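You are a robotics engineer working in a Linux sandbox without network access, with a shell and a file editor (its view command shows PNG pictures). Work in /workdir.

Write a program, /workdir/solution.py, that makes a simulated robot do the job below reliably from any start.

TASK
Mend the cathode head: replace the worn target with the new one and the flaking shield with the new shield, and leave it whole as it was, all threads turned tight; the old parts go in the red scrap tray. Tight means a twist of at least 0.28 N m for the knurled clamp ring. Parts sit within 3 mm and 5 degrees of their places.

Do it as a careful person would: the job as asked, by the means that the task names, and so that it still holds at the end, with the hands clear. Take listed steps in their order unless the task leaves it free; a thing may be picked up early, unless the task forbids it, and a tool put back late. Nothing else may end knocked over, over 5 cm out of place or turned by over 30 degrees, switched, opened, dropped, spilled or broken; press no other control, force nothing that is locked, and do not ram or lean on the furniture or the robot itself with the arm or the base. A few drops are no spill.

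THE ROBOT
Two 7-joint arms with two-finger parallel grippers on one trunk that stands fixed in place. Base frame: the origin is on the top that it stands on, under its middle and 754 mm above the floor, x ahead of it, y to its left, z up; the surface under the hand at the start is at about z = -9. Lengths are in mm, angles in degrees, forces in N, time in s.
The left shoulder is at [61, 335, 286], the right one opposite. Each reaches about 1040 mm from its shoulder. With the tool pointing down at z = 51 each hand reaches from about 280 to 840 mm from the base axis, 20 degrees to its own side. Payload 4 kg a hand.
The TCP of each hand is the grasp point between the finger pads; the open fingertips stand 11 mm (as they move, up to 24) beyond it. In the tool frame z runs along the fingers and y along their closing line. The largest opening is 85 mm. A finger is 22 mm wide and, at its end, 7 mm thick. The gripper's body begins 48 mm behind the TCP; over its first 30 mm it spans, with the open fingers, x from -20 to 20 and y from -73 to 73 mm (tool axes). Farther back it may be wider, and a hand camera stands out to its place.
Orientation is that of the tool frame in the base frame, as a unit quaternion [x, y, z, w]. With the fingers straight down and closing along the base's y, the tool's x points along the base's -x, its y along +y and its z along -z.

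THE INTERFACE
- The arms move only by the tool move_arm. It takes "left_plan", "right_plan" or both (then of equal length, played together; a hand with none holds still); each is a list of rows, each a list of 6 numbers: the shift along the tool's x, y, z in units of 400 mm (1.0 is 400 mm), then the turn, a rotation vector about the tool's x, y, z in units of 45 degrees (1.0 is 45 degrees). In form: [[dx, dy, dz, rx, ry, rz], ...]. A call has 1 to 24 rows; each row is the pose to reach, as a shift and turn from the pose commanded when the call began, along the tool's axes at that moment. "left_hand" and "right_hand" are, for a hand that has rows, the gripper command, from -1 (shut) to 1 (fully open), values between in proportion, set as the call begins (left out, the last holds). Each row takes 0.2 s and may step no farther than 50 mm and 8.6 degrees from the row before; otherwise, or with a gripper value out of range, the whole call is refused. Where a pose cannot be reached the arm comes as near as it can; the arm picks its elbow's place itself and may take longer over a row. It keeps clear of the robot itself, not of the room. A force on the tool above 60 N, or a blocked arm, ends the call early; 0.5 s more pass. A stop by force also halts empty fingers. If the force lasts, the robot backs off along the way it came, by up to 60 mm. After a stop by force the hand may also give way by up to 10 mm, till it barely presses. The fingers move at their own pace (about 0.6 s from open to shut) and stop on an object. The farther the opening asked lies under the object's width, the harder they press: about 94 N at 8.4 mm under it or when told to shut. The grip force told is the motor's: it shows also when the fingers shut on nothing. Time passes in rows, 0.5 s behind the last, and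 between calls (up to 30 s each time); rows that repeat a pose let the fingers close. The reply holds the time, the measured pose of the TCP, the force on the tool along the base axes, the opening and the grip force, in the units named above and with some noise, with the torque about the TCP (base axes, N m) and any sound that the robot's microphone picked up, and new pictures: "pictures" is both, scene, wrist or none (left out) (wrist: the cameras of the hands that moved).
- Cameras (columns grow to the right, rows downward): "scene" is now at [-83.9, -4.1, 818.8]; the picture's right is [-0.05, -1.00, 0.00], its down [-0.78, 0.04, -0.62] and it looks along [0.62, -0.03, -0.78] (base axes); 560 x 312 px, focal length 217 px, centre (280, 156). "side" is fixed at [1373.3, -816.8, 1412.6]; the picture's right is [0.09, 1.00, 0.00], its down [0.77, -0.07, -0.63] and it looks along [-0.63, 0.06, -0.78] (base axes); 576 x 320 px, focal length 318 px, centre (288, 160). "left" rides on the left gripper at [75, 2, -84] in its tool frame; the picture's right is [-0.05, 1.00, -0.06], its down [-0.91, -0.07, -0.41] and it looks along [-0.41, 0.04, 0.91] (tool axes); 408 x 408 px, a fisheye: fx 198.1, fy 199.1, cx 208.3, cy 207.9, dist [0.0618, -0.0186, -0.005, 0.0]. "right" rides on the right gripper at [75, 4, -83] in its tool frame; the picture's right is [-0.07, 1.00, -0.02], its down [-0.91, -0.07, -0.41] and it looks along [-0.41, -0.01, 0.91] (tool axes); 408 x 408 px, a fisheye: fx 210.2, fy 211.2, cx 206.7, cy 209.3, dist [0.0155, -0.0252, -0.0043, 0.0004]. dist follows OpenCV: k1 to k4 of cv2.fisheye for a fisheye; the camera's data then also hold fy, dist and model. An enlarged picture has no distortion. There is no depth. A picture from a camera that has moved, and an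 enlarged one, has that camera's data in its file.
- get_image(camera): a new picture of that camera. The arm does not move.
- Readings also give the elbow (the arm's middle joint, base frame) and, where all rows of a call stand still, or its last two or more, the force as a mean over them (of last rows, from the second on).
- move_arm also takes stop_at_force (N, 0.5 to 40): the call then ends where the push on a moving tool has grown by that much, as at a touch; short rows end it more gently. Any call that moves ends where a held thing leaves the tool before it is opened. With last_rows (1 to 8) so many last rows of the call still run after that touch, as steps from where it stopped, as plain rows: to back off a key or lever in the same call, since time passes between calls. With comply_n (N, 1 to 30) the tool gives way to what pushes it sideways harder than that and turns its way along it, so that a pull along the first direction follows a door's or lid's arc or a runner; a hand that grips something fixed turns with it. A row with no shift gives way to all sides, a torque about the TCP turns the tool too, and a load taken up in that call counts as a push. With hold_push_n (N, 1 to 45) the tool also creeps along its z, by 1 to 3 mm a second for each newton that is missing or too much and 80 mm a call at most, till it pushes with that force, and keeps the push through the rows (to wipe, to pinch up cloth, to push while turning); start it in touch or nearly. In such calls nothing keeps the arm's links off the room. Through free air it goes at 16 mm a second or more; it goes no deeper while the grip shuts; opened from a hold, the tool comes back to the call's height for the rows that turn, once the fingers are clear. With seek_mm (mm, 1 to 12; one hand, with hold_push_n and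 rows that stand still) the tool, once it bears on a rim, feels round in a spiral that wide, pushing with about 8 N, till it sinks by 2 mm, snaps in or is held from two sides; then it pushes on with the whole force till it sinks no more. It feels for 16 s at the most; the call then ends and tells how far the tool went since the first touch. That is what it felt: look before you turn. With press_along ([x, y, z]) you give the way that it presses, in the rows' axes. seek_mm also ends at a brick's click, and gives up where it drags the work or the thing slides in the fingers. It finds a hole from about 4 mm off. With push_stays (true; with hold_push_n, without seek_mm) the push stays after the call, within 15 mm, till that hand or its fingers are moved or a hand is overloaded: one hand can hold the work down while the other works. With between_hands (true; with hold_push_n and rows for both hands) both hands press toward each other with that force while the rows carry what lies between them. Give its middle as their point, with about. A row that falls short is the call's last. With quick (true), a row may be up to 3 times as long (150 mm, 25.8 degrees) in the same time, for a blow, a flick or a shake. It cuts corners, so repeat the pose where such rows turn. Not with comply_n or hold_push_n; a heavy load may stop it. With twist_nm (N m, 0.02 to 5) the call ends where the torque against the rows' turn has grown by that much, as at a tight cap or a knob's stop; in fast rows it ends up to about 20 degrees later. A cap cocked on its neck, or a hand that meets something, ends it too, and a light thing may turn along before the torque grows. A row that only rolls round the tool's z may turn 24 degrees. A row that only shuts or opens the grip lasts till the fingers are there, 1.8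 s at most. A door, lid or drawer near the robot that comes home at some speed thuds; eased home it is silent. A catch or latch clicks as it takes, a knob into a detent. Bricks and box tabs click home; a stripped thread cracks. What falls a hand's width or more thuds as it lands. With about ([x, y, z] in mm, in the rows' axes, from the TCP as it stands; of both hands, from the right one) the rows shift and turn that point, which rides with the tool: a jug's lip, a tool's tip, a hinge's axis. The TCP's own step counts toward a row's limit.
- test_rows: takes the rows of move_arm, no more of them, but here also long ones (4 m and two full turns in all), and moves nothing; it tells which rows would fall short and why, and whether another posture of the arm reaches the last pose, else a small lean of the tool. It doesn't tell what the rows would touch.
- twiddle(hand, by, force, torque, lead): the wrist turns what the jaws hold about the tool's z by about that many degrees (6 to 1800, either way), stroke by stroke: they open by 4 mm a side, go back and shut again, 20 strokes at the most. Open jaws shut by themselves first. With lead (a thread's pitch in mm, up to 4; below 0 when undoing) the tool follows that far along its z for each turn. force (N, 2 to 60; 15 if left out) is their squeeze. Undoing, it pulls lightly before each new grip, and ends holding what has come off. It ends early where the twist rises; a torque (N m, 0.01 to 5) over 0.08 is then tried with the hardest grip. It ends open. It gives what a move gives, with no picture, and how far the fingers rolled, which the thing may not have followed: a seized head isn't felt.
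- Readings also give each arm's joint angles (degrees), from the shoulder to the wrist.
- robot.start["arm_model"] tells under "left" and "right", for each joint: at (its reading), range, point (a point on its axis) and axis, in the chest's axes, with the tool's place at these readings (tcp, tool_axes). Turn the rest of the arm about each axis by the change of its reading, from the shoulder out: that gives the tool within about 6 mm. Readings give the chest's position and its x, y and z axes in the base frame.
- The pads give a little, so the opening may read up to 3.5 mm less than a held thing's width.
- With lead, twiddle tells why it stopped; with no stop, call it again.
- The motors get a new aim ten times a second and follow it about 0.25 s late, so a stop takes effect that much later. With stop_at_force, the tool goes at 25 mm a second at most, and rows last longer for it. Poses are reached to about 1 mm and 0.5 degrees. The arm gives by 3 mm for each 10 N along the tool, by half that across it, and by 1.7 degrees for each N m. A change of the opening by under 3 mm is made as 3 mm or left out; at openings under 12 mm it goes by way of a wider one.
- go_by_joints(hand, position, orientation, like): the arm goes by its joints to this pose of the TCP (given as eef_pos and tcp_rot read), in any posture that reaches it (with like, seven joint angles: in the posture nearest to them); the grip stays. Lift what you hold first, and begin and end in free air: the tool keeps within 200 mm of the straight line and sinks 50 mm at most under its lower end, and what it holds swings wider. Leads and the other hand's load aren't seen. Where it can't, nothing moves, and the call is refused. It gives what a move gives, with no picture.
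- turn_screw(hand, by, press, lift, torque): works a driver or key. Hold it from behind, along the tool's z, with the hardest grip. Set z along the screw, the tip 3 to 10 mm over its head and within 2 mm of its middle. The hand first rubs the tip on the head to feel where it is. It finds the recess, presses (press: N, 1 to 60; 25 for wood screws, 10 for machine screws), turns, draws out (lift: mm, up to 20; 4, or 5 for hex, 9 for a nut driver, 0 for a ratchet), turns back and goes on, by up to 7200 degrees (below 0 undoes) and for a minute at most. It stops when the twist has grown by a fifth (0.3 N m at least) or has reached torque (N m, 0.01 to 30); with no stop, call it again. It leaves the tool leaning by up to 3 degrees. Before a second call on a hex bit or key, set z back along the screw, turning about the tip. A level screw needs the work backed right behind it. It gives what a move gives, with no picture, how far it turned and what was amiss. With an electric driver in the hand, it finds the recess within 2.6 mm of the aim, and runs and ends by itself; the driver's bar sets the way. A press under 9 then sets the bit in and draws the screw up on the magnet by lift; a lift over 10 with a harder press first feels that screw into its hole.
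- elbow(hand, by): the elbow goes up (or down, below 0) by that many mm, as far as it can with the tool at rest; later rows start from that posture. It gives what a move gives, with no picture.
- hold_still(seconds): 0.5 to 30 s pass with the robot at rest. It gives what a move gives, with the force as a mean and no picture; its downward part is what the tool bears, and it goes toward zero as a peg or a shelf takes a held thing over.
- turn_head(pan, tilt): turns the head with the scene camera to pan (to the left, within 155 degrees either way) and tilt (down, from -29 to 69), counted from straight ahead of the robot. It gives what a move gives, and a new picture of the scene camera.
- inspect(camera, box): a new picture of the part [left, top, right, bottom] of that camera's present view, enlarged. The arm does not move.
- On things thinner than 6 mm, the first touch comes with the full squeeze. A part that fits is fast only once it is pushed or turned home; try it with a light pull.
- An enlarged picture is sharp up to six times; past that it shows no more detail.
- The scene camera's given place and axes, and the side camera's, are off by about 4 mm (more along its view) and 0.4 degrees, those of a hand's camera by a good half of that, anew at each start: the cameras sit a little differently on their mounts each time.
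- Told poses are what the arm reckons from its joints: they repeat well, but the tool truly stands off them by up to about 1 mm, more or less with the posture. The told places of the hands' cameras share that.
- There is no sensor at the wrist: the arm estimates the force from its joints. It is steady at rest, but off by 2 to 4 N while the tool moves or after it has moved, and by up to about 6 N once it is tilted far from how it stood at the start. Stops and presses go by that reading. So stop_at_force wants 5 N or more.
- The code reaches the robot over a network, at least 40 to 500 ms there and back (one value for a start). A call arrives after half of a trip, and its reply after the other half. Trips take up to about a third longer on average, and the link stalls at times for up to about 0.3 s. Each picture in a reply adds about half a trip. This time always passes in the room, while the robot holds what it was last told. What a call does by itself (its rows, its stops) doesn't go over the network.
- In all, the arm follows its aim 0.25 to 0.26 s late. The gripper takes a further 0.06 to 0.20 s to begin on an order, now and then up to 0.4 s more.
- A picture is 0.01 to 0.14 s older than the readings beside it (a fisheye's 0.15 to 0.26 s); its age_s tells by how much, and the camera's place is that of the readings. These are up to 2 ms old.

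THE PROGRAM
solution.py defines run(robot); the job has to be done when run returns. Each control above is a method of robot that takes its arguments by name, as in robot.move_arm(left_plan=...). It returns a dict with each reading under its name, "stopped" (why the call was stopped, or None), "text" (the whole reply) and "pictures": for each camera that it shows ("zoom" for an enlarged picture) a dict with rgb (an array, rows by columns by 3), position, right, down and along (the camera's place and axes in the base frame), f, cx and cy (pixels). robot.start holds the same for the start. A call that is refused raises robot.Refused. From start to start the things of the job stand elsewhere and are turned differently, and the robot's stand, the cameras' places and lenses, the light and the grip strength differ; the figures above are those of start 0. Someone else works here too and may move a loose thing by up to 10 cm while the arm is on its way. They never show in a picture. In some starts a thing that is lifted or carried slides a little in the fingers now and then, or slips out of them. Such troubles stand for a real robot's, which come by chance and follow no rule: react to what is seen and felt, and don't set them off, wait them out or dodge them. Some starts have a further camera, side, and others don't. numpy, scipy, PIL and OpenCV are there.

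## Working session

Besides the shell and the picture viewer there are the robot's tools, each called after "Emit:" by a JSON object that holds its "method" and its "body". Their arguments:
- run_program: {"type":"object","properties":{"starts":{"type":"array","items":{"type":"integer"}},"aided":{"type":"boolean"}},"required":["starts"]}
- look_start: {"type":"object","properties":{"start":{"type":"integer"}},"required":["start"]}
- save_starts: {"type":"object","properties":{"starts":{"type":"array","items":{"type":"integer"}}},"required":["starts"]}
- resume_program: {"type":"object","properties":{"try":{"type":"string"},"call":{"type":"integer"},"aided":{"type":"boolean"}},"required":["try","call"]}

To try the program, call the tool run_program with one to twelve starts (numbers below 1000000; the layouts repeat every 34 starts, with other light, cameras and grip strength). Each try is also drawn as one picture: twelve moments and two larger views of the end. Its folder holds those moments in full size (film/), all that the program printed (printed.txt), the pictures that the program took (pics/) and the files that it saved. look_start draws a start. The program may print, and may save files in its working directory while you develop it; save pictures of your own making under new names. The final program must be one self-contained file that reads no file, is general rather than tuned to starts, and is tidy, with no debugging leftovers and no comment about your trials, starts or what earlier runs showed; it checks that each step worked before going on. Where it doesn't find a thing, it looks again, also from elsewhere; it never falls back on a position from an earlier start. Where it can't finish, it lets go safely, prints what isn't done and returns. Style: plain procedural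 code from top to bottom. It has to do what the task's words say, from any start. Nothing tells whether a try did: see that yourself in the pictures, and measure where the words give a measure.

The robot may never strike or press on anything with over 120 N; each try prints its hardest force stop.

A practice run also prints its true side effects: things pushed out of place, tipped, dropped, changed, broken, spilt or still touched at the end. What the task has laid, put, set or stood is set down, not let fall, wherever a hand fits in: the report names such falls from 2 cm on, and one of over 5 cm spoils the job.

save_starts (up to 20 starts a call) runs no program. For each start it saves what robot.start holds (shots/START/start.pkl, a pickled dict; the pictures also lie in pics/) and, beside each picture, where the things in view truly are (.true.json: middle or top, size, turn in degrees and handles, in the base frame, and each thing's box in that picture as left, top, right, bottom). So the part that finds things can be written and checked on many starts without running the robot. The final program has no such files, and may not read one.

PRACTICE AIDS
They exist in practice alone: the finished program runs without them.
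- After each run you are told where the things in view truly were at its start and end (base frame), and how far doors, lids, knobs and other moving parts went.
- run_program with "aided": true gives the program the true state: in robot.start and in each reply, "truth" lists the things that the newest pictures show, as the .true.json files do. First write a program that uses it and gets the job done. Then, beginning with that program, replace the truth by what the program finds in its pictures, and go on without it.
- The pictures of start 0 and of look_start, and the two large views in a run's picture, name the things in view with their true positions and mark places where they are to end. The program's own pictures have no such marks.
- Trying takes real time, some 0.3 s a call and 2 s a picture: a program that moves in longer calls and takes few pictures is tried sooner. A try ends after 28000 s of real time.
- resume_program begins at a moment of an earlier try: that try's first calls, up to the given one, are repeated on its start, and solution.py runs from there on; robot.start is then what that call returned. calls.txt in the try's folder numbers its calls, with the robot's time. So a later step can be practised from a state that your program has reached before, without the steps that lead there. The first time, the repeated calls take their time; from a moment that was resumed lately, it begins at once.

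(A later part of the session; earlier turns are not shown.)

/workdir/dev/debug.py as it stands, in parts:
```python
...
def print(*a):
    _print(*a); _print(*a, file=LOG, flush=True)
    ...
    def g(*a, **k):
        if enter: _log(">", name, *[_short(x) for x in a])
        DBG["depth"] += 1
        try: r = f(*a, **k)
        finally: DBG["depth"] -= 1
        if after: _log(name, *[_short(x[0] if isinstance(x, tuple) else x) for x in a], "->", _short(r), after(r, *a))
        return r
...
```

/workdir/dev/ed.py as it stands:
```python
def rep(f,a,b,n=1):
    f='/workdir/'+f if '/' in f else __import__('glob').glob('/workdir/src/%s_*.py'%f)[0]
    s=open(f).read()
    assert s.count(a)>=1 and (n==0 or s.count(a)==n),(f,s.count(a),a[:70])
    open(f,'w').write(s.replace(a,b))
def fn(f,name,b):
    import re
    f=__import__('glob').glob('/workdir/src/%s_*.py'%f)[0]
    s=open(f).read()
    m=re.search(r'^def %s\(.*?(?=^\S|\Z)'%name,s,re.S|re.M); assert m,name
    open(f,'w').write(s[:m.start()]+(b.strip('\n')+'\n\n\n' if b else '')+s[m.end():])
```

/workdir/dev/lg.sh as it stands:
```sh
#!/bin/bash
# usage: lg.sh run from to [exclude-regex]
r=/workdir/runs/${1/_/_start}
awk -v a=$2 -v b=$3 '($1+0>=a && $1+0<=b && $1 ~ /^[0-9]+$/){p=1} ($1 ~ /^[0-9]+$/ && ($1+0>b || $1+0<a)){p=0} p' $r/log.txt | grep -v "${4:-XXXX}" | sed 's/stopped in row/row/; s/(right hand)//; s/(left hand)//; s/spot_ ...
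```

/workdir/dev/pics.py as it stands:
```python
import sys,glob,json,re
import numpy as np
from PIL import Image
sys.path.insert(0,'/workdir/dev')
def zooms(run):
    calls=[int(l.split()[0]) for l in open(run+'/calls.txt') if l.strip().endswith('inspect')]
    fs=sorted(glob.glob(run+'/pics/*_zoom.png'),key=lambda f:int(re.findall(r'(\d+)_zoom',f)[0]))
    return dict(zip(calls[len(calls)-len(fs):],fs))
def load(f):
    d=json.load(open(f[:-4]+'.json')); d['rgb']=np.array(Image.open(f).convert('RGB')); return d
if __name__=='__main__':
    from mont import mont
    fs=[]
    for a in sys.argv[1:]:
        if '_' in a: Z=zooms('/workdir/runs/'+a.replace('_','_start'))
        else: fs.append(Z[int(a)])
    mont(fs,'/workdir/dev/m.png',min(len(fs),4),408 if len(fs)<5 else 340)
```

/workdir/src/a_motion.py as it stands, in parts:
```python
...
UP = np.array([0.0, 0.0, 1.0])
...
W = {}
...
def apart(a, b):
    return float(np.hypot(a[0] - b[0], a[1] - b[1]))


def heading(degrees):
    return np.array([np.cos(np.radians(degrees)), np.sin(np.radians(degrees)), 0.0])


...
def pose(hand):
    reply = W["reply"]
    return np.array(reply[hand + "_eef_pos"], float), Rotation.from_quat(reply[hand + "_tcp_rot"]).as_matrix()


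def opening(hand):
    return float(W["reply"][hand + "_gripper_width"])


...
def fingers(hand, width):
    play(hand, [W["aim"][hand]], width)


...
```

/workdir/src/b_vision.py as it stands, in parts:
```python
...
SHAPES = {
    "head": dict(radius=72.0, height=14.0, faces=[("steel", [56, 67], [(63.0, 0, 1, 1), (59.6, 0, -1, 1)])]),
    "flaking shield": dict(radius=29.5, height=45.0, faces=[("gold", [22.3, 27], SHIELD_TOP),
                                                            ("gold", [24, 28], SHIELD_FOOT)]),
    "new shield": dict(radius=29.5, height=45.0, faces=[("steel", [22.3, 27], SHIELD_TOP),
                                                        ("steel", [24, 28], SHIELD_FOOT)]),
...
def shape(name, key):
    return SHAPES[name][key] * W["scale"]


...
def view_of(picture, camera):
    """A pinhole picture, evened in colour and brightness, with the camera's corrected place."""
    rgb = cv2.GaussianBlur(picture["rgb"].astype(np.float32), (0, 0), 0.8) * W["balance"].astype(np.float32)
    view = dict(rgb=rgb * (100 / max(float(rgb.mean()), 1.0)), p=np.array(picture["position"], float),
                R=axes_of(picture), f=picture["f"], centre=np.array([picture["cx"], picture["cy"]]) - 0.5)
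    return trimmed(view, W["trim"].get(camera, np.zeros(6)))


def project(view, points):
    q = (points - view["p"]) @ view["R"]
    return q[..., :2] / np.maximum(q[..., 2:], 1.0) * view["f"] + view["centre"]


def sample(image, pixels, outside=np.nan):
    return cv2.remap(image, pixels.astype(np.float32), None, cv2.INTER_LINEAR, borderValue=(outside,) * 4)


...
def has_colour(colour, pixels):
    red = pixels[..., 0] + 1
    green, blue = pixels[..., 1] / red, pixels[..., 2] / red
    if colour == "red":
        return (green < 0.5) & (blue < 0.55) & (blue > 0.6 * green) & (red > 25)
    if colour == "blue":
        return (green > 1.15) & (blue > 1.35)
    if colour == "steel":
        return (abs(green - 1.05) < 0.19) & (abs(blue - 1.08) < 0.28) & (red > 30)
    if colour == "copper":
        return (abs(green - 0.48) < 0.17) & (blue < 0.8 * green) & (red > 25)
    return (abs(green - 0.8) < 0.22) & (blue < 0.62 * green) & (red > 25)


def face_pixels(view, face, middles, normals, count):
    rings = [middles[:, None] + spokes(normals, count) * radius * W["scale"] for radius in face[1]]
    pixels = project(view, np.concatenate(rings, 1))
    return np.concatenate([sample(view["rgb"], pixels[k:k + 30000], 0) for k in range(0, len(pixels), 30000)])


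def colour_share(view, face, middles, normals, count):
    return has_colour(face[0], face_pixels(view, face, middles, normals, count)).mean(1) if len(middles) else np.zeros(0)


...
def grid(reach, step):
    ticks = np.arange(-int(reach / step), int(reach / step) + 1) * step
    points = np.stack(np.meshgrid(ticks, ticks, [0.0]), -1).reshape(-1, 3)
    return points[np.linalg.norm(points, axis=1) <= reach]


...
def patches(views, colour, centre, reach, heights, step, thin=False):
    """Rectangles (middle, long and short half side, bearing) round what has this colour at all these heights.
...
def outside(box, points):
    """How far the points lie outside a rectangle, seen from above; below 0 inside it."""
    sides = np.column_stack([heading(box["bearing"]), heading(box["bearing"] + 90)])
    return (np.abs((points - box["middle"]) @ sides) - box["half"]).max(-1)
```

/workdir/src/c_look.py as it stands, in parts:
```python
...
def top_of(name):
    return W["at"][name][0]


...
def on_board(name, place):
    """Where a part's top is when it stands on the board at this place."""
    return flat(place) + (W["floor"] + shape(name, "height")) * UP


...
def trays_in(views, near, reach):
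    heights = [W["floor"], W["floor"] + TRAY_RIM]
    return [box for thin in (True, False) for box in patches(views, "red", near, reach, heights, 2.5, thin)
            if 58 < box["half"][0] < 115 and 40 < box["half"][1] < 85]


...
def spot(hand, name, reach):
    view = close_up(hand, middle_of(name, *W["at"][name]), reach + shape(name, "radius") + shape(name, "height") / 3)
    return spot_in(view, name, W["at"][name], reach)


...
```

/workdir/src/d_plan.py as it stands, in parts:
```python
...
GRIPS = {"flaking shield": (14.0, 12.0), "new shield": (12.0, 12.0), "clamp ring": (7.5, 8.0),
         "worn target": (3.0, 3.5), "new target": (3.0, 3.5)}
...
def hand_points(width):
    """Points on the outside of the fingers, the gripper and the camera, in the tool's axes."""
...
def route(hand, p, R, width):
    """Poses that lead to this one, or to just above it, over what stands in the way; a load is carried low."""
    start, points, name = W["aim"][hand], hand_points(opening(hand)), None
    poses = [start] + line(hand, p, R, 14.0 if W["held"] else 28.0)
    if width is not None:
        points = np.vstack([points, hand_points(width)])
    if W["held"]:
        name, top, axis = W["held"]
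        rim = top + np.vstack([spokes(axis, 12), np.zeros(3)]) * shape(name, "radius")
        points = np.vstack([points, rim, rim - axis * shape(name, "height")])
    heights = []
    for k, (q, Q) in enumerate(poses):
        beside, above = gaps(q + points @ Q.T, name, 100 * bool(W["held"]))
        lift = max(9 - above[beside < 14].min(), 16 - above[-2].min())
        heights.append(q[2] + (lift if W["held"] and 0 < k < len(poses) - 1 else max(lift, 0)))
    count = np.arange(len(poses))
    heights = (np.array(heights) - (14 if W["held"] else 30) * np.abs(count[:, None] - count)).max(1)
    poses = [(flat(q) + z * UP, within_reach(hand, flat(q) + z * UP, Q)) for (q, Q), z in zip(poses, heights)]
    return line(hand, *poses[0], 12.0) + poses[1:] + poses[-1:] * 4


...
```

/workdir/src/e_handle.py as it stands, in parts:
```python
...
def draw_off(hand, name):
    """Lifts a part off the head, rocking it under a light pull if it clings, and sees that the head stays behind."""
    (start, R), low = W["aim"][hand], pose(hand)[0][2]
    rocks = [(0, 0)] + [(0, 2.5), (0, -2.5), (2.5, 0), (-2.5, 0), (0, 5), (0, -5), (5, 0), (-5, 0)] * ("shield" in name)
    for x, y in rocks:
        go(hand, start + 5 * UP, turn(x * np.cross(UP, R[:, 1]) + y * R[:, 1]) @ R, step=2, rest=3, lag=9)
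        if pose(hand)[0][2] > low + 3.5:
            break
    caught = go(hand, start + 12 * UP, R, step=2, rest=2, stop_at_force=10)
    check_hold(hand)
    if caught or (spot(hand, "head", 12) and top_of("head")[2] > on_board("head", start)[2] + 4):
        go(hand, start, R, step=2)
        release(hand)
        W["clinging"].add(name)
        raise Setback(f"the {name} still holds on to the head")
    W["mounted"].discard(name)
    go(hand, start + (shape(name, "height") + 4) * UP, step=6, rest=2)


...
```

View /workdir/dev/m.png

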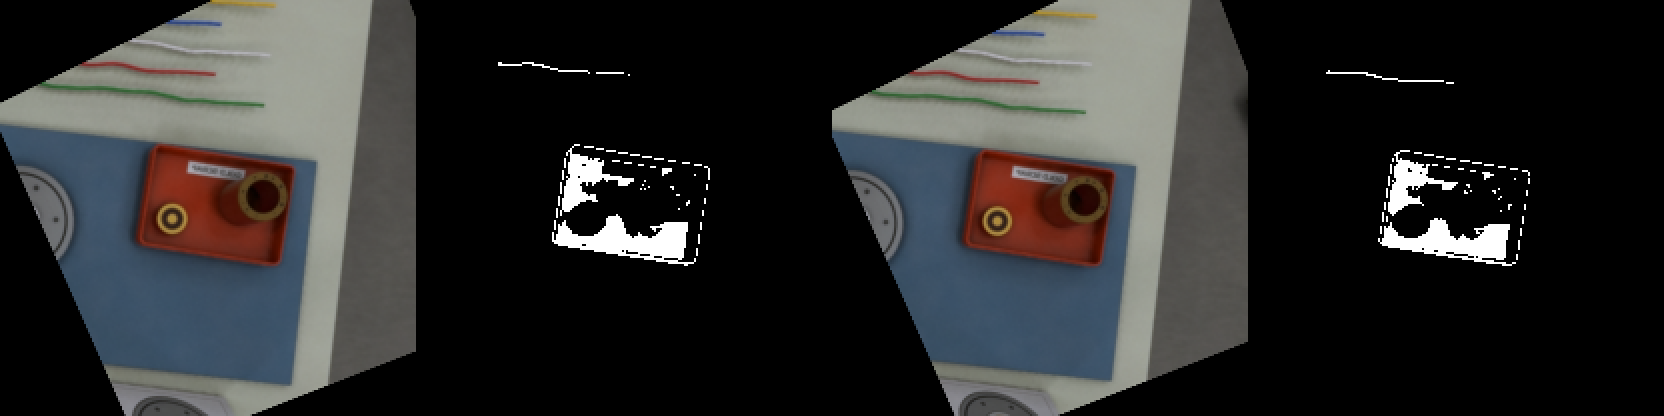

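```bash
cd /workdir && cat dev/ld.py; ls runs | tr '\n' ' '; ls shots | wc -l; cat > dev/t9.py <<'E'
exec(open('/workdir/dev/ld.py').read())
from pics import zooms, load
import re,os,glob,pickle
out=[]
for run in sorted(glob.glob('/workdir/runs/*')):
    if not os.path.exists(run+'/log.txt') or not os.path.exists(run+'/snaps.pkl'): continue
    L=open(run+'/log.txt').read()
    if 'find_kit' not in L: continue
    S=pickle.load(open(run+'/snaps.pkl','rb')); Z=zooms(run)
    for m in re.finditer(r'^ *(\d+) +\d+ +sight_tray (\w+)',L,re.M):
        c=int(m.group(1)); 
        if c not in Z: continue
        W.update(S[max(k for k in S if k<=c)])
        v=view_of(load(Z[c]),m.group(2))
        b=W['tray']; pts=b['middle']+grid(90,3.0); pts=pts[outside(b,pts)<-15]+(W['floor']+4)*UP
        px=sample(v['rgb'],project(v,pts)[None],0)[0]; r=px[:,0]+1; g,bl=px[:,1]/r,px[:,2]/r
        k=(g<0.6)
        if k.sum()<50: continue
        print(run[-12:],c,np.percentile(r[k],[5,50]).round(),np.percentile(g[k],[5,50,90]).round(2),np.percentile(bl[k],[5,50,90]).round(2),np.percentile((bl/g)[k],[5,50,95]).round(2))
        break
E
python dev/t9.py
```

```text
import pickle,glob,time,sys
sys.path.insert(0,'/workdir/dev')
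for f in sorted(glob.glob('/workdir/src/[a-z]_*.py')):
    if 'v0' not in f: exec(compile(open(f).read(),f,'exec'))
np.set_printoptions(suppress=True,linewidth=200,precision=2)
def P(d):
    c=dict(d['pic']); c['rgb']=cv2.imdecode(c['rgb'],1); return c
def ttop(T,n):
    t=T[n]; return np.array([t['centre'][0],t['centre'][1],t['centre'][2]+t['size'][2]/2])
003_start7 004_start7 005_start7 006_start7 007_start7 008_start7 009_start7 010_start7 011_start1 011_start12 011_start4 011_start5 012_start1 012_start13 012_start18 012_start24 012_start33 012_start9 013_start1 013_start13 013_start18 013_start22 014_start0 014_start4 014_start5 015_start0 016_start0 016_start1 016_start11 016_start7 017_start0 017_start12 017_start13 017_start24 018_start0 018_start10 018_start14 018_start15 018_start16 018_start17 018_start19 018_start2 018_start20 018_start3 018_start6 018_start8 019_start16 020_start2 021_start21 021_start23 021_start25 021_start26 021_start27 021_start28 021_start29 021_start30 021_start31 021_start32 021_start38 021_start39 022_start21 023_start21 024_start21 025_start15 025_start31 025_start33 025_start38 025_start5 025_start7 026_start7 027_start27 027_start40 027_start41 027_start47 027_start49 027_start67 028_start29 028_start42 028_start43 028_start44 028_start45 028_start46 029_start29 030_start42 031_start29 032_start29 033_start29 034_start42 035_start42 036_start68 036_start69 036_start70 036_start71 036_start72 036_start73 036_start74 036_start75 036_start76 036_start77 036_start78 036_start79 40
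s/016_start0 58 [123. 136.] [0.35 0.38 0.4 ] [0.28 0.32 0.35] [0.8  0.84 0.88]
s/016_start1 28 [135. 144.] [0.39 0.42 0.44] [0.27 0.3  0.34] [0.68 0.73 0.79]
/016_start11 28 [131. 156.] [0.31 0.34 0.36] [0.33 0.36 0.39] [1.02 1.06 1.1 ]
s/016_start7 28 [119. 139.] [0.28 0.31 0.33] [0.32 0.36 0.39] [1.12 1.16 1.19]
s/017_start0 28 [123. 135.] [0.35 0.38 0.4 ] [0.28 0.31 0.35] [0.8  0.84 0.88]
/017_start12 28 [116. 128.] [0.32 0.35 0.38] [0.24 0.28 0.32] [0.75 0.81 0.85]
/017_start13 28 [125. 135.] [0.31 0.34 0.37] [0.24 0.27 0.31] [0.76 0.81 0.85]
/017_start24 28 [ 97. 126.] [0.31 0.34 0.37] [0.37 0.41 0.43] [1.17 1.18 1.2 ]
s/018_start0 28 [119. 135.] [0.35 0.38 0.4 ] [0.29 0.32 0.35] [0.81 0.84 0.89]
/018_start10 28 [128. 142.] [0.34 0.36 0.39] [0.33 0.35 0.37] [0.94 0.96 0.99]
/018_start14 28 [108. 126.] [0.37 0.39 0.42] [0.3  0.33 0.37] [0.83 0.85 0.89]
/018_start15 28 [126. 161.] [0.27 0.31 0.33] [0.15 0.19 0.22] [0.55 0.63 0.69]
/018_start16 28 [119. 134.] [0.28 0.31 0.33] [0.32 0.35 0.38] [1.12 1.15 1.18]
/018_start17 28 [116. 135.] [0.28 0.31 0.33] [0.41 0.43 0.45] [1.36 1.4  1.45]
/018_start19 28 [115. 156.] [0.3  0.33 0.36] [0.2  0.23 0.27] [0.65 0.7  0.76]
s/018_start2 28 [138. 151.] [0.25 0.28 0.3 ] [0.31 0.34 0.37] [1.2  1.23 1.26]
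/018_start20 28 [127. 143.] [0.32 0.35 0.37] [0.37 0.39 0.42] [1.11 1.14 1.17]
s/018_start3 28 [114. 132.] [0.28 0.3  0.33] [0.35 0.37 0.4 ] [1.19 1.22 1.25]
s/018_start6 28 [133. 153.] [0.28 0.3  0.32] [0.33 0.35 0.38] [1.16 1.18 1.2 ]
s/018_start8 49 [140. 155.] [0.31 0.33 0.35] [0.27 0.29 0.32] [0.85 0.88 0.92]
/021_start21 28 [111. 126.] [0.37 0.39 0.41] [0.28 0.3  0.33] [0.75 0.77 0.8 ]
/021_start23 28 [133. 150.] [0.3  0.32 0.34] [0.29 0.31 0.34] [0.95 0.98 1.01]
/021_start25 28 [129. 149.] [0.33 0.35 0.39] [0.32 0.36 0.39] [0.97 1.   1.03]
/021_start26 28 [111. 155.] [0.27 0.3  0.32] [0.21 0.25 0.28] [0.8  0.84 0.89]
/021_start27 28 [115. 135.] [0.32 0.35 0.37] [0.33 0.36 0.39] [1.01 1.03 1.05]
/021_start28 28 [120. 137.] [0.31 0.33 0.35] [0.33 0.36 0.39] [1.04 1.08 1.11]
/021_start29 28 [119. 150.] [0.28 0.3  0.33] [0.18 0.22 0.25] [0.65 0.72 0.77]
/021_start30 28 [138. 178.] [0.25 0.28 0.31] [0.19 0.22 0.25] [0.74 0.78 0.86]
/021_start31 28 [129. 144.] [0.28 0.3  0.32] [0.19 0.22 0.25] [0.67 0.72 0.77]
/021_start32 28 [117. 131.] [0.34 0.37 0.39] [0.4  0.42 0.45] [1.12 1.15 1.17]
/021_start38 28 [134. 153.] [0.3  0.33 0.35] [0.28 0.32 0.35] [0.94 0.98 1.01]
/021_start39 28 [102. 135.] [0.32 0.35 0.37] [0.29 0.32 0.35] [0.89 0.93 0.95]
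/025_start15 28 [126. 160.] [0.27 0.31 0.33] [0.15 0.19 0.22] [0.55 0.63 0.69]
/025_start31 28 [128. 144.] [0.28 0.3  0.32] [0.19 0.22 0.25] [0.67 0.72 0.77]
/025_start33 28 [138. 165.] [0.26 0.3  0.33] [0.32 0.36 0.39] [1.17 1.2  1.22]
/025_start38 28 [134. 152.] [0.3  0.33 0.35] [0.28 0.32 0.35] [0.94 0.98 1.01]
s/025_start5 28 [103. 126.] [0.37 0.39 0.41] [0.36 0.39 0.41] [0.96 0.99 1.01]
s/025_start7 28 [119. 138.] [0.28 0.31 0.33] [0.33 0.36 0.39] [1.13 1.17 1.21]
/027_start27 28 [115. 134.] [0.33 0.35 0.38] [0.34 0.37 0.39] [1.01 1.03 1.05]
/027_start40 28 [ 96. 130.] [0.27 0.3  0.33] [0.28 0.32 0.35] [1.02 1.05 1.09]
/027_start41 28 [135. 145.] [0.31 0.34 0.37] [0.37 0.4  0.43] [1.16 1.18 1.2 ]
/027_start47 28 [129. 143.] [0.3  0.34 0.37] [0.3  0.35 0.38] [0.99 1.02 1.04]
/027_start49 28 [137. 158.] [0.24 0.27 0.3 ] [0.29 0.33 0.36] [1.17 1.22 1.27]
/027_start67 28 [121. 150.] [0.28 0.32 0.34] [0.4  0.43 0.45] [1.32 1.35 1.4 ]
/028_start29 28 [119. 151.] [0.27 0.3  0.32] [0.18 0.21 0.25] [0.64 0.71 0.77]
/028_start42 28 [130. 149.] [0.28 0.31 0.33] [0.28 0.31 0.33] [0.96 1.   1.03]
/028_start43 28 [101. 132.] [0.29 0.32 0.34] [0.35 0.38 0.41] [1.17 1.2  1.23]
/028_start44 28 [118. 131.] [0.38 0.4  0.42] [0.34 0.37 0.4 ] [0.91 0.93 0.96]
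/028_start45 28 [118. 138.] [0.31 0.33 0.35] [0.36 0.38 0.4 ] [1.12 1.15 1.17]
/028_start46 28 [115. 143.] [0.3  0.33 0.36] [0.28 0.32 0.36] [0.93 0.97 1.  ]
/036_start68 28 [119. 137.] [0.3  0.32 0.36] [0.25 0.28 0.32] [0.83 0.87 0.91]
/036_start69 28 [140. 160.] [0.3  0.32 0.35] [0.22 0.26 0.29] [0.75 0.79 0.84]
/036_start70 28 [119. 135.] [0.32 0.35 0.37] [0.32 0.35 0.37] [0.99 1.01 1.03]
/036_start71 28 [119. 137.] [0.33 0.35 0.37] [0.31 0.34 0.37] [0.94 0.97 1.  ]
/036_start72 28 [123. 137.] [0.29 0.33 0.35] [0.25 0.29 0.33] [0.86 0.91 0.94]
/036_start73 28 [128. 148.] [0.36 0.38 0.4 ] [0.24 0.27 0.3 ] [0.68 0.72 0.76]
/036_start74 28 [121. 134.] [0.37 0.4  0.42] [0.36 0.39 0.42] [0.96 0.98 1.  ]
/036_start75 28 [136. 157.] [0.22 0.26 0.28] [0.27 0.3  0.33] [1.14 1.18 1.22]
/036_start76 49 [141. 152.] [0.31 0.33 0.36] [0.39 0.41 0.43] [1.19 1.22 1.25]
/036_start77 28 [113. 142.] [0.33 0.35 0.38] [0.19 0.22 0.26] [0.58 0.63 0.68]
/036_start78 28 [114. 139.] [0.3  0.33 0.35] [0.32 0.35 0.37] [1.04 1.06 1.08]
/036_start79 28 [129. 145.] [0.34 0.36 0.39] [0.32 0.34 0.37] [0.93 0.95 0.98]
```

```bash
cd /workdir && cat > dev/t10.py <<'E'
exec(open('/workdir/dev/ld.py').read())
from pics import zooms, load
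import re,os,glob,pickle,collections
D=collections.defaultdict(list)
for run in sorted(glob.glob('/workdir/runs/*')):
    if not os.path.exists(run+'/log.txt') or not os.path.exists(run+'/snaps.pkl'): continue
    L=open(run+'/log.txt').read()
    if 'find_kit' not in L: continue
    S=pickle.load(open(run+'/snaps.pkl','rb')); Z=zooms(run)
    for m in re.finditer(r'^ *(\d+) +\d+ +spot_in view ([a-z ]+) \[.*?\] (\d+) -> True \[(.*?)\] tilt ([\d.]+)',L,re.M):
        c=int(m.group(1)); name=m.group(2)
        if c not in Z or float(m.group(5))>8: continue
        W.update(S[max(k for k in S if k<=c)])
        top=np.array(m.group(4).split(),float); pic=load(Z[c])
        best=None
        for h in (W['trim'] or ['left']):
            v=view_of(pic,h); face=SHAPES[name]['faces'][0]
            sh=colour_share(v,face,top[None],UP[None],24)[0]
            px=np.median(face_pixels(v,face,top[None],UP[None],24)[0],0)
            if best is None or sh>best[0]: best=(sh,px[0],px[1]/(px[0]+1),px[2]/(px[0]+1),px[2]/px[1],run[-11:],c)
        D[name].append(best)
pickle.dump(dict(D),open('/workdir/dev/colours.pkl','wb'))
for n,l in D.items():
    a=np.array([x[:5] for x in l]); print(n,len(l))
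    for k,t in enumerate('share red g b b/g'.split()): print('  ',t,np.percentile(a[:,k],[0,1,5,50,95,99,100]))
    print('  ',[(round(x[0],2),x[5],x[6]) for x in sorted(l)[:5]])
E
python dev/t10.py
```

```text
head 1981
   share [0.69 0.71 0.75 0.9  1.   1.   1.  ]
   red [103.84 108.09 112.05 126.81 157.66 170.8  195.92]
   g [0.84 0.88 0.92 0.98 1.02 1.07 1.09]
   b [0.68 0.74 0.77 0.96 1.02 1.07 1.15]
   b/g [0.71 0.78 0.81 0.98 1.02 1.04 1.09]
   [(np.float64(0.69), '/016_start1', 66), (np.float64(0.71), '028_start46', 79), (np.float64(0.71), '017_start13', 107), (np.float64(0.71), '/018_start8', 108), (np.float64(0.71), '/016_start7', 38)]
flaking shield 215
   share [0.79 0.85 0.96 1.   1.   1.   1.  ]
   red [ 81.62  90.39  92.87 105.94 122.89 133.12 154.26]
   g [0.7  0.7  0.72 0.76 0.8  0.81 0.82]
   b [0.23 0.23 0.25 0.32 0.41 0.44 0.45]
   b/g [0.29 0.32 0.34 0.42 0.54 0.59 0.6 ]
   [(np.float64(0.79), '036_start74', 53), (np.float64(0.81), '036_start74', 134), (np.float64(0.83), '036_start74', 250), (np.float64(0.92), '/025_start7', 62), (np.float64(0.92), '/025_start5', 64)]
clamp ring 168
   share [1. 1. 1. 1. 1. 1. 1.]
   red [101.47 111.39 123.74 145.21 185.19 205.37 228.67]
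   g [0.7  0.71 0.72 0.76 0.8  0.81 0.81]
   b [0.17 0.17 0.2  0.29 0.37 0.42 0.42]
   b/g [0.24 0.24 0.28 0.38 0.48 0.54 0.55]
   [(np.float64(1.0), '028_start42', 163), (np.float64(1.0), '027_start27', 147), (np.float64(1.0), '/017_start0', 111), (np.float64(1.0), '017_start13', 101), (np.float64(1.0), '027_start41', 97)]
worn target 140
   share [1. 1. 1. 1. 1. 1. 1.]
   red [112.98 126.33 139.19 233.58 298.42 336.9  347.96]
   g [0.71 0.72 0.73 0.79 0.88 0.92 0.93]
   b [0.07 0.11 0.16 0.27 0.43 0.47 0.48]
   b/g [0.09 0.14 0.21 0.35 0.48 0.52 0.52]
   [(np.float64(1.0), '/016_start1', 114), (np.float64(1.0), '036_start77', 117), (np.float64(1.0), '036_start79', 179), (np.float64(1.0), '028_start29', 112), (np.float64(1.0), '028_start45', 127)]
new target 120
   share [0.79 0.81 1.   1.   1.   1.   1.  ]
   red [105.92 109.26 116.48 158.21 214.67 252.14 256.64]
   g [0.71 0.71 0.72 0.78 0.82 0.83 0.84]
   b [0.08 0.09 0.13 0.25 0.35 0.39 0.39]
   b/g [0.11 0.11 0.17 0.34 0.43 0.49 0.5 ]
   [(np.float64(0.79), '017_start13', 143), (np.float64(0.81), '027_start47', 145), (np.float64(0.83), '017_start13', 141), (np.float64(0.83), '027_start47', 143), (np.float64(0.94), '/016_start7', 129)]
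new shield 105
   share [1. 1. 1. 1. 1. 1. 1.]
   red [ 92.63  93.35 102.66 129.68 162.46 187.8  201.78]
   g [0.98 0.98 0.98 1.   1.02 1.03 1.04]
   b [0.99 0.99 1.   1.03 1.06 1.1  1.12]
   b/g [1.   1.   1.   1.03 1.06 1.08 1.09]
   [(np.float64(1.0), '/018_start0', 263), (np.float64(1.0), '/017_start0', 250), (np.float64(1.0), '036_start68', 30), (np.float64(1.0), '036_start68', 224), (np.float64(1.0), '036_start70', 240)]
```

```bash
cd /workdir && cat > dev/t11.py <<'E'
import re,os,glob
import numpy as np
np.set_printoptions(suppress=True,precision=1)
for run in sorted(glob.glob('/workdir/runs/*')):
    if not os.path.exists(run+'/log.txt'): continue
    last=None
    for l in open(run+'/log.txt'):
        if '> fetch' in l: last=None; cur=l.split('fetch')[1].strip()
        m=re.search(r'^ *(\d+).*measure_hold \w+ -> (\w+) \(([a-z ]+),\[(.*?)\],\[(.*?)\]',l)
        if m:
            p=np.array(m.group(4).split(),float); a=np.array(m.group(5).split(),float)
            if last is not None and np.linalg.norm(p-last)>3.5: print(run[-11:],m.group(1),cur,m.group(2),p-last)
            last=p
        if 'not in the fingers' in l: print(run[-11:],'SLIP',cur,'measured' if last is not None else 'at lift')
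E
python dev/t11.py; W=200 dev/lg.sh 036_78 256 282 "plan_grip"; sed -n '256,264p' runs/036_start78/calls.txt
```

```text
/016_start0 SLIP worn target place_in_tray measured
/017_start0 SLIP right clamp ring board at lift
/017_start0 SLIP right worn target tray measured
/017_start0 SLIP right new target head at lift
017_start12 121 right clamp ring board True [ 0.  -0.3  5.3]
/018_start0 SLIP right new target head at lift
/018_start8 SLIP left new target head at lift
021_start23 SLIP left clamp ring head measured
021_start25 SLIP right new target head measured
021_start26 SLIP right clamp ring head at lift
021_start26 241 right new shield head True [ 0.5 -0.4  4. ]
021_start29 140 right new target head True [ 4.5 -0.  -4.7]
021_start30 SLIP right clamp ring board at lift
028_start43 SLIP left clamp ring head measured
028_start45 179 left clamp ring head True [0.1 0.  3.9]
036_start72 153 right new target head True [ 0.1 -0.1  4.1]
036_start72 SLIP right clamp ring head at lift
036_start74 168 left clamp ring head True [ 0.  -0.1  7.1]
036_start78 SLIP left new target head measured
036_start78 260 left new shield head True [-9.9 -0.9 14. ]
 256 487 move {'left_hand': '0.16'} [550.2, 61.1, 39.4] R(az-28,lean3.2) F [0.8, -0.2, 2.0] T 0.06 w 56.8 g 69.7 
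 258 490 measure_hold left -> True (new shield,[0.35 0.4 -2.75],[0.06 0. -1. ]) q [0.85] w 56.8
 260 496 measure_hold left -> True (new shield,[-9.55 -0.45 11.24],[0.06 -0.14 -0.99]) q [0.83] w 57.1
 262 498 measure_hold left -> True (new shield,[-9.72 -0.38 11.32],[0.07 -0.14 -0.99]) q [0.84] w 57.1
 263 498 head [736.91 139.75 12.79] 12 -> False TRUE [765.0, 152.0] [0.0, 40.0] tilt 0 yaw 29.0
 264 498 head [736.91 139.75 12.79] 120 -> True [765.63 151.46 12.87] tilt 0.1 q [0.78] TRUE [765.0, 152.0] [0.0, 40.0] tilt 0 yaw 29.0
 266 502 measure_hold left -> True (new shield,[-10. -0.41 11.32],[0.07 -0.14 -0.99]) q [0.84] w 57.1
 267 502 head [765.63 151.46 12.87] 12 -> True [765.56 151.49 12.83] tilt 0.2 q [0.82] TRUE [765.0, 152.0] [0.0, 40.0] tilt 0 yaw 29.0
 270 505 move {'stop_at_f': '6'} [774.1, 147.1, 72.2] R(az-14,lean8.6) F [-1.1, 0.0, -2.3] T -0.18 w 57.1 g 79.8 
 271 510 move {'stop_at_f': '6'} [774.3, 147.2, 69.2] R(az-14,lean8.6) F [1.1, -0.7, 1.2] T -0.05 w 57.1 g 79.8 row 5 : FORCE
 271 512 lower_onto_head left new shield [0. 0. 0.] -> 1.29 
 271 512 > release left
 272 512 move {'left_hand': '0.57'} [774.3, 147.2, 69.2] R(az-14,lean8.6) F [2.1, 0.1, -0.9] T -0.08 w 66.6 g 0.1 
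 274 515 head [765.56 151.49 12.83] 14 -> True [765.65 151.44 12.72] tilt 0.2 q [0.8] TRUE [765.0, 152.0] [0.0, 40.0] tilt 0 yaw 29.0
 274 515 seat_error left new shield -> (1.35,0.13,0.10) 
 274 515 > snap_shield
 275 515 head [765.65 151.44 12.72] 12 -> True [765.67 151.45 12.86] tilt 0.1 q [0.8] TRUE [765.0, 152.0] [0.0, 40.0] tilt 0 yaw 29.0
 277 518 head [765.67 151.45 12.86] 14 -> True [765.54 151.53 12.52] tilt 0.1 q [0.82] TRUE [765.0, 152.0] [0.0, 40.0] tilt 0 yaw 29.0
 277 518 seat_error left new shield -> (1.40,0.16,0.07) 
 279 520 move {'stop_at_f': '6'} [765.4, 151.9, 80.5] R(az-14,lean0.9) F [0.5, 0.6, 0.6] T -0.28 w 41.5 g 0.1 row 6 : FORCE
 280 522 move {'hold_push': '24'} [766.3, 151.3, 80.0] R(az-14,lean0.7) F [-6.3, -0.3, 23.7] T -0.11 w 42.5 g 4.2 
 281 525 move {'hold_push': '45'} [766.8, 150.1, 78.8] R(az-14,lean0.4) F [-15.4, 4.2, 44.3] T 0.11 w 41.5 g 11.5 heard: snap
256 488.7 s move_arm
257 490.3 s move_arm
258 490.4 s inspect
259 495.5 s move_arm
260 495.7 s inspect
261 498.5 s move_arm
262 498.7 s inspect
263 499.2 s inspect
264 499.5 s inspect
```

```bash
cd /workdir && python dev/pics.py 036_78 258 260 262 264
```

```text
(no output)
```

View /workdir/dev/m.png

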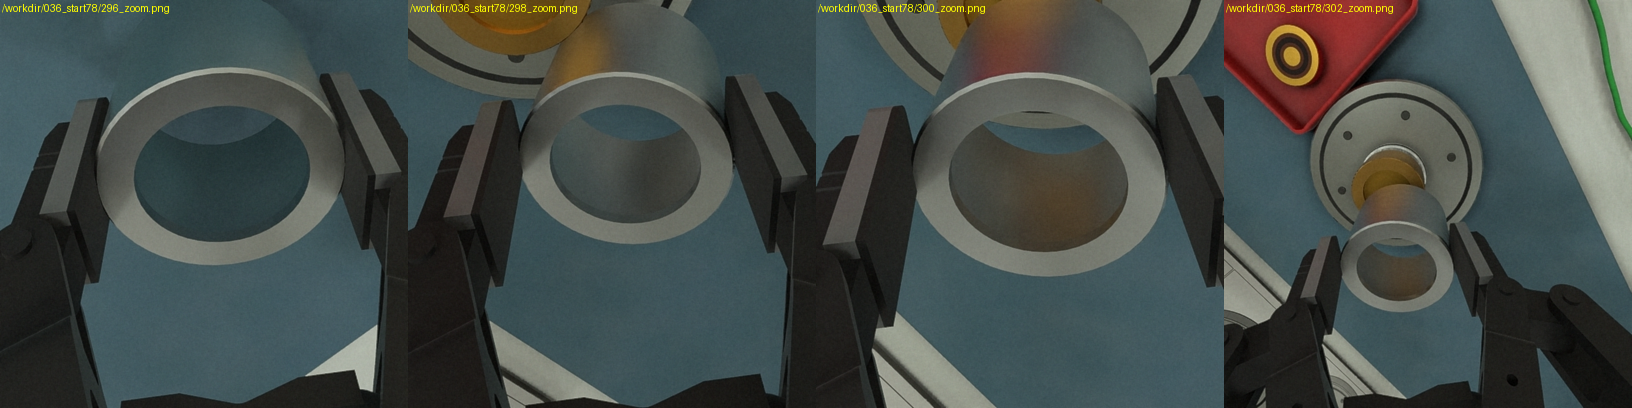

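```bash
cd /workdir && cat > dev/t12.py <<'E'
import re,os,glob,collections
import numpy as np
np.set_printoptions(suppress=True,precision=1,linewidth=200)
D=collections.defaultdict(list)
def pf(l):
    a=re.findall(r'\[([-\d., ]+)\]',l); return [np.array(x.split(','),float) for x in a[:2]]
for run in sorted(glob.glob('/workdir/runs/*')):
    if not os.path.exists(run+'/log.txt'): continue
    for l in open(run+'/log.txt'):
        if '> fetch' in l: cur=' '.join(l.split('fetch')[1].split()[1:3])
        if "'stop_at_f': '8'" in l: b=pf(l)
        if "_hand'" in l and 'move' in l: g=pf(l)
        if "'stop_at_f': '10'" in l:
            p,f=pf(l); D[cur].append((round(p[2]-g[0][2],1),round(f[2]-b[1][2],1),round(f[2],1),'STOP' if 'stopped' in l else '',run[-11:]))
for n,l in D.items():
    print(n,len(l)); 
    for x in sorted(l)[:16]: print('   ',*x)
    print('  max',max(l))
E
python dev/t12.py
```

```text
Traceback (most recent call last):
  File "/workdir/dev/t12.py", line 14, in <module>
    p,f=pf(l); D[cur].append((round(p[2]-g[0][2],1),round(f[2]-b[1][2],1),round(f[2],1),'STOP' if 'stopped' in l else '',run[-11:]))
                                         ^
NameError: name 'g' is not defined
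```

```bash
cd /workdir && sed -i "s/if \"_hand'\" in l/if \"_han\" in l/" dev/t12.py && python dev/t12.py
```

```text
shield place_in_tray 4
    11.4 -0.8 0.0  /016_start1
    11.4 -0.7 -1.4  /016_start7
    11.5 -1.4 -0.6  016_start11
    12.3 -0.7 -1.5  /016_start0
  max (np.float64(12.3), np.float64(-0.7), np.float64(-1.5), '', '/016_start0')
ring place_aside 4
    11.6 -1.8 -1.8  /016_start1
    11.9 -2.0 -0.5  016_start11
    12.3 -3.4 -1.6  /016_start0
    12.3 -2.4 -1.8  /016_start7
  max (np.float64(12.3), np.float64(-2.4), np.float64(-1.8), '', '/016_start7')
target place_in_tray 4
    11.8 -0.2 -0.5  /016_start7
    12.0 -1.9 -1.1  /016_start0
    12.4 -3.3 -2.3  016_start11
    12.6 -2.5 -1.8  /016_start1
  max (np.float64(12.6), np.float64(-2.5), np.float64(-1.8), '', '/016_start1')
flaking shield 63
    0.7 -10.7 -9.6 STOP 021_start21
    0.8 -11.2 -10.4 STOP 021_start21
    1.4 -3.6 -3.3 STOP 021_start38
    1.6 -4.4 -3.2 STOP 021_start38
    1.7 -6.6 -3.8 STOP 021_start38
    1.8 -9.1 -8.1 STOP 027_start40
    1.8 -6.9 -3.5 STOP 021_start38
    1.8 -4.8 -3.7 STOP 021_start38
    2.6 -4.5 -3.6 STOP 021_start38
    3.8 -16.3 -17.2  036_start71
    4.6 -16.9 -15.1  036_start79
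    5.4 -15.6 -15.0  021_start21
    5.5 -14.8 -14.5  024_start21
    6.0 -16.2 -14.9  021_start21
    6.2 -16.3 -14.4  021_start21
    6.7 -14.4 -13.5  021_start21
  max (np.float64(15.7), np.float64(-1.3), np.float64(-1.0), '', '036_start77')
clamp ring 50
    10.6 0.5 -0.9  /018_start2
    11.4 -2.3 -1.9  036_start73
    11.5 -3.4 -2.0  021_start32
    11.5 -3.2 -2.2  017_start12
    11.5 -2.2 -1.7  028_start29
    11.6 -0.9 0.5  036_start70
    11.7 -5.2 -4.3  021_start23
    11.7 -1.6 -0.2  /017_start0
    11.7 -1.5 -1.4  /018_start0
    11.7 -1.3 0.3  027_start47
    11.8 -3.6 -1.3  018_start20
    11.8 -3.1 -3.8  021_start28
    11.8 -2.4 -3.0  036_start76
    11.8 -2.0 -2.3  036_start68
    11.8 -2.0 -2.1  036_start78
    11.8 -1.2 -1.7  027_start67
  max (np.float64(14.2), np.float64(0.4), np.float64(0.8), 'STOP', '021_start30')
worn target 49
    11.0 -2.2 -1.2  036_start77
    11.1 -2.1 -3.1  027_start40
    11.2 -1.0 -0.8  /018_start6
    11.3 -4.9 -2.8  036_start76
    11.3 -2.0 -1.5  028_start46
    11.3 -1.9 -1.3  021_start31
    11.3 -1.4 -2.2  021_start23
    11.3 0.5 0.5  036_start75
    11.4 -3.6 -2.9  021_start32
    11.4 -2.4 -0.9  018_start19
    11.4 -2.1 -3.4  028_start42
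    11.4 -2.0 -1.9  017_start13
    11.4 -1.8 -0.7  021_start27
    11.5 -1.7 -1.0  018_start10
    11.5 0.1 0.8  018_start20
    11.6 -3.3 -1.4  027_start41
  max (np.float64(12.7), np.float64(-1.7), np.float64(-0.6), '', '036_start73')
```

```bash
cd /workdir && cp -r src old/src_ctx7 && python - <<'E'
import sys; sys.path.insert(0,'dev')
from ed import *
rep('b','(green < 0.5) & (blue < 0.55) & (blue > 0.6 * green) & (red > 25)','(green < 0.52) & (blue < 0.6) & (blue > 0.3 * green) & (red > 25)')
rep('b','(blue < 0.62 * green)','(blue < 0.72 * green)')
rep('e','''    if caught or (spot(hand, "head", 12) and top_of("head")[2] > on_board("head", start)[2] + 4):''','''    if caught or pose(hand)[0][2] < low + 9 or W["reply"][hand + "_wrist_force"][2] < -10:''')
rep('e','and sees that the head stays behind','and feels that the head stays behind')
rep('d','''    start, points, name = W["aim"][hand], hand_points(opening(hand)), None''','''    start, points, name, margin = W["aim"][hand], hand_points(opening(hand)), None, 9''')
rep('d','''rim, rim - axis * shape(name, "height")])
''','''rim, rim - axis * shape(name, "height")])
        margin = max(margin, sum(GRIPS[name]) - 3)
''')
rep('d','max(9 - above[beside < 14].min()','max(margin - above[beside < 14].min()')
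rep('d','''over what stands in the way; a load is carried low."""''','''over what stands in the way.
    A load is carried low, but with room to slide in the fingers."""''')
E
cat > dev/t13.py <<'E'
exec(open('/workdir/dev/ld.py').read())
from pics import zooms, load
import re,os,glob,pickle
from multiprocessing import Pool
def one(run):
    if not os.path.exists(run+'/log.txt') or not os.path.exists(run+'/snaps.pkl'): return
    L=open(run+'/log.txt').read()
    if 'find_kit' not in L: return
    S=pickle.load(open(run+'/snaps.pkl','rb')); Z=zooms(run); out=[]
    cs=[(int(m.group(1)),m.group(2)) for m in re.finditer(r'^ *(\d+) +\d+ +sight_tray (\w+)',L,re.M)]
    if run.endswith('036_start77'): cs.append((136,'left'))
    for c,h in cs:
        if c not in Z: continue
        W.update(S[max(k for k in S if k<=c)])
        t=trays_in([view_of(load(Z[c]),h)],W['tray']['middle'],260)
        out.append(np.r_[t[0]['middle'][:2],t[0]['half']/W['scale']] if t else np.full(4,np.nan))
    out=np.array(out)
    W.update(S[sorted(S)[1]]); W['floor']=0.0
    vs=[view_of(load(Z[c]),'scene') for c in sorted(Z)[:6]]
    t=trays_in(vs,W['board']['middle'],500)
    b=W['board']; pts=b['middle']+grid(300,8.0); pts=pts[outside(b,pts)<-15]
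    px=np.concatenate([sample(v['rgb'],project(v,pts)[None],0)[0] for v in vs]); px=px[px[:,2]>1.2*px[:,0]+1]; r=px[:,0]+1
    return '%s n%d half %s spread %s survey %s n%d  blue g %s b %s'%(run[-11:],len(out),np.median(out,0)[2:].round(),np.ptp(out,axis=0).max().round(),(t[0]['middle'][:2]-out[0,:2]).round() if t else None,len(t),np.percentile(px[:,1]/r,10).round(2),np.percentile(px[:,2]/r,10).round(2))
with Pool(4) as p:
    for r in p.map(one,sorted(glob.glob('/workdir/runs/0[23]*')+glob.glob('/workdir/runs/018*'))):
        if r: print(r)
E
python dev/t13.py
```

```text
/018_start0 n6 half [78. 61.] spread 1.0 survey [ 4. -5.] n2  blue g 1.25 b 1.44
018_start10 n6 half [85. 65.] spread 2.0 survey [-3. -6.] n2  blue g 1.27 b 1.58
018_start14 n6 half [84. 61.] spread 1.0 survey [-5. -8.] n2  blue g 1.27 b 1.44
018_start15 n6 half [83. 65.] spread 1.0 survey [-4.  2.] n2  blue g 1.29 b 1.5
018_start16 n6 half [81. 61.] spread 1.0 survey [ 6. -5.] n2  blue g 1.34 b 1.53
018_start17 n6 half [90. 59.] spread 1.0 survey [8. 4.] n2  blue g 1.33 b 1.55
018_start19 n6 half [83. 64.] spread 1.0 survey [-21.  10.] n2  blue g 1.26 b 1.59
/018_start2 n6 half [83. 65.] spread 1.0 survey [-2. -3.] n2  blue g 1.33 b 1.65
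018_start20 n6 half [87. 63.] spread 1.0 survey [-5. -8.] n2  blue g 1.28 b 1.51
/018_start3 n6 half [89. 60.] spread 1.0 survey [-2.  4.] n2  blue g 1.33 b 1.53
/018_start6 n6 half [96. 68.] spread 1.0 survey [8. 2.] n2  blue g 1.3 b 1.54
/018_start8 n6 half [83. 57.] spread 0.0 survey [ 0. -5.] n2  blue g 1.23 b 1.44
021_start21 n6 half [94. 66.] spread 1.0 survey [-5. -8.] n2  blue g 1.26 b 1.49
021_start23 n6 half [78. 59.] spread 1.0 survey [6. 4.] n2  blue g 1.27 b 1.49
021_start25 n6 half [93. 64.] spread 1.0 survey [ 7. -6.] n2  blue g 1.22 b 1.41
021_start26 n6 half [94. 64.] spread 5.0 survey [22. -6.] n2  blue g 1.32 b 1.51
021_start27 n6 half [85. 69.] spread 1.0 survey [-5.  6.] n2  blue g 1.25 b 1.48
021_start28 n6 half [81. 65.] spread 1.0 survey [ 4. -5.] n2  blue g 1.31 b 1.54
021_start29 n4 half [76. 59.] spread 2.0 survey [ 9. -5.] n2  blue g 1.25 b 1.56
021_start30 n6 half [92. 62.] spread 1.0 survey [ 10. -14.] n2  blue g 1.31 b 1.55
021_start31 n7 half [81. 62.] spread 1.0 survey [-3.  1.] n2  blue g 1.29 b 1.51
021_start32 n6 half [77. 55.] spread 1.0 survey [-6. -6.] n2  blue g 1.25 b 1.43
021_start38 n6 half [85. 65.] spread 0.0 survey [ 4. -4.] n2  blue g 1.34 b 1.49
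021_start39 n6 half [79. 58.] spread 1.0 survey [  9. -10.] n2  blue g 1.32 b 1.49
025_start15 n3 half [84. 65.] spread 1.0 survey [-4.  2.] n2  blue g 1.29 b 1.5
025_start31 n3 half [81. 62.] spread 1.0 survey [-3.  2.] n2  blue g 1.29 b 1.51
025_start33 n3 half [96. 67.] spread 0.0 survey [-5. -1.] n2  blue g 1.33 b 1.52
025_start38 n3 half [85. 65.] spread 0.0 survey [ 4. -4.] n2  blue g 1.34 b 1.49
/025_start5 n3 half [79. 58.] spread 1.0 survey [-13.  -6.] n2  blue g 1.24 b 1.4
/025_start7 n2 half [96. 67.] spread 0.0 survey [11. -7.] n2  blue g 1.24 b 1.42
027_start27 n6 half [85. 70.] spread 1.0 survey [-5.  6.] n2  blue g 1.25 b 1.48
027_start40 n8 half [96. 69.] spread 1.0 survey [-11.  15.] n2  blue g 1.28 b 1.52
027_start41 n6 half [95. 67.] spread 0.0 survey [2. 4.] n2  blue g 1.27 b 1.41
027_start47 n6 half [92. 62.] spread 1.0 survey [-2.  3.] n2  blue g 1.22 b 1.39
027_start49 n6 half [83. 64.] spread 1.0 survey [5. 2.] n2  blue g 1.35 b 1.57
027_start67 n6 half [95. 66.] spread 1.0 survey [13.  2.] n2  blue g 1.26 b 1.48
028_start29 n6 half [76. 59.] spread 1.0 survey [ 9. -5.] n2  blue g 1.25 b 1.56
028_start42 n6 half [83. 57.] spread 1.0 survey [8. 0.] n2  blue g 1.24 b 1.46
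028_start43 n6 half [92. 66.] spread 1.0 survey [10.  8.] n2  blue g 1.37 b 1.56
028_start44 n6 half [84. 64.] spread 1.0 survey [ 9. -4.] n2  blue g 1.29 b 1.49
028_start45 n6 half [85. 61.] spread 1.0 survey [10. -0.] n2  blue g 1.34 b 1.53
028_start46 n6 half [80. 54.] spread 1.0 survey [-10.   3.] n2  blue g 1.24 b 1.49
036_start68 n6 half [80. 62.] spread 1.0 survey [8. 3.] n2  blue g 1.28 b 1.47
036_start69 n6 half [79. 60.] spread 1.0 survey [-8. -2.] n2  blue g 1.25 b 1.51
036_start70 n6 half [83. 65.] spread 1.0 survey [-3.  5.] n2  blue g 1.26 b 1.52
036_start71 n1 half [89. 60.] spread 0.0 survey [ 1. -8.] n2  blue g 1.27 b 1.55
036_start72 n6 half [85. 65.] spread 1.0 survey [-2. -5.] n2  blue g 1.28 b 1.58
036_start73 n6 half [79. 58.] spread 1.0 survey [-2.  6.] n2  blue g 1.24 b 1.44
036_start74 n6 half [94. 67.] spread 0.0 survey [4. 3.] n2  blue g 1.27 b 1.4
036_start75 n6 half [96. 67.] spread 1.0 survey [-1. -8.] n2  blue g 1.32 b 1.54
036_start76 n6 half [83. 57.] spread 1.0 survey [ 0. -4.] n2  blue g 1.26 b 1.36
036_start77 n4 half [92. 66.] spread 1.0 survey [-5.  9.] n2  blue g 1.25 b 1.61
036_start78 n6 half [86. 65.] spread 15.0 survey [-0. 12.] n2  blue g 1.25 b 1.41
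036_start79 n8 half [84. 61.] spread 1.0 survey [-5.  4.] n2  blue g 1.22 b 1.47
```

```bash
cd /workdir && cat > dev/t14.py <<'E'
exec(open('/workdir/dev/ld.py').read())
from pics import zooms, load
import re,os,glob,pickle
from multiprocessing import Pool
_hc=has_colour
def one(run):
    global has_colour
    if not os.path.exists(run+'/log.txt') or not os.path.exists(run+'/snaps.pkl'): return
    L=open(run+'/log.txt').read()
    if 'find_kit' not in L: return
    S=pickle.load(open(run+'/snaps.pkl','rb')); Z=zooms(run); out=[]
    W.update(S[sorted(S)[1]]); W['floor']=0.0
    vs=[view_of(load(Z[c]),'scene') for c in sorted(Z)[:6]]
    for g,b in ((1.04,1.08),(1.07,1.15),(1.1,1.22),(1.15,1.35),(1.2,1.45),(1.25,1.55)):
        has_colour=lambda c,p:(p[...,1]/(p[...,0]+1)>g)&(p[...,2]/(p[...,0]+1)>b)
        bs=patches(vs, "blue", 600 * heading(0), 850, [W["floor"]], 4.0)
        bs=[box for box in bs if 200 < box["half"][0] < 550 and 90 < box["half"][1] < 260]
        out.append(int(max(np.abs(bs[0]['half']-W['board']['half']).max(),apart(bs[0]['middle'],W['board']['middle']))) if bs else -1)
    return run[-11:],W['board']['half'].round(),out
with Pool(4) as p:
    R=[r for r in p.map(one,sorted(glob.glob('/workdir/runs/0[23]*')+glob.glob('/workdir/runs/01[678]*'))) if r]
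a=np.array([r[2] for r in R]); print(((a>15)|(a<0)).sum(0),len(a)); h=np.array([r[1] for r in R]); print(h.min(0),h.max(0))
for r in R:
    if any(x>15 or x<0 for x in r[2][1:5]): print(*r)
E
python dev/t14.py
```

```text
[ 5  3  2  1 14 48] 62
[236. 137.] [453. 151.]
/016_start7 [340. 145.] [2, 2, 1, 0, -1, -1]
018_start14 [324. 143.] [5, 3, 1, 0, -1, -1]
/018_start8 [331. 138.] [3, 2, 3, -1, 98, -1]
021_start25 [349. 143.] [4, 2, 1, 0, -1, -1]
021_start32 [345. 145.] [4, 2, 1, 0, -1, -1]
025_start33 [341. 150.] [1040, 1045, 1047, 0, 0, -1]
/025_start5 [341. 137.] [4, 2, 1, 0, -1, -1]
/025_start7 [340. 145.] [2, 2, 1, 0, -1, -1]
027_start41 [336. 144.] [3, 2, 1, 0, -1, -1]
027_start47 [332. 140.] [3, 2, 1, 0, -1, -1]
027_start67 [336. 148.] [1075, 1055, 0, 0, 1, -1]
028_start42 [335. 139.] [3, 2, 1, 0, -1, -1]
036_start73 [345. 138.] [3, 2, 1, 0, -1, -1]
036_start74 [335. 141.] [4, 2, 1, 0, -1, -1]
036_start76 [236. 137.] [99, 97, 96, 2, -1, -1]
036_start78 [335. 147.] [4, 2, 1, 0, -1, -1]
```

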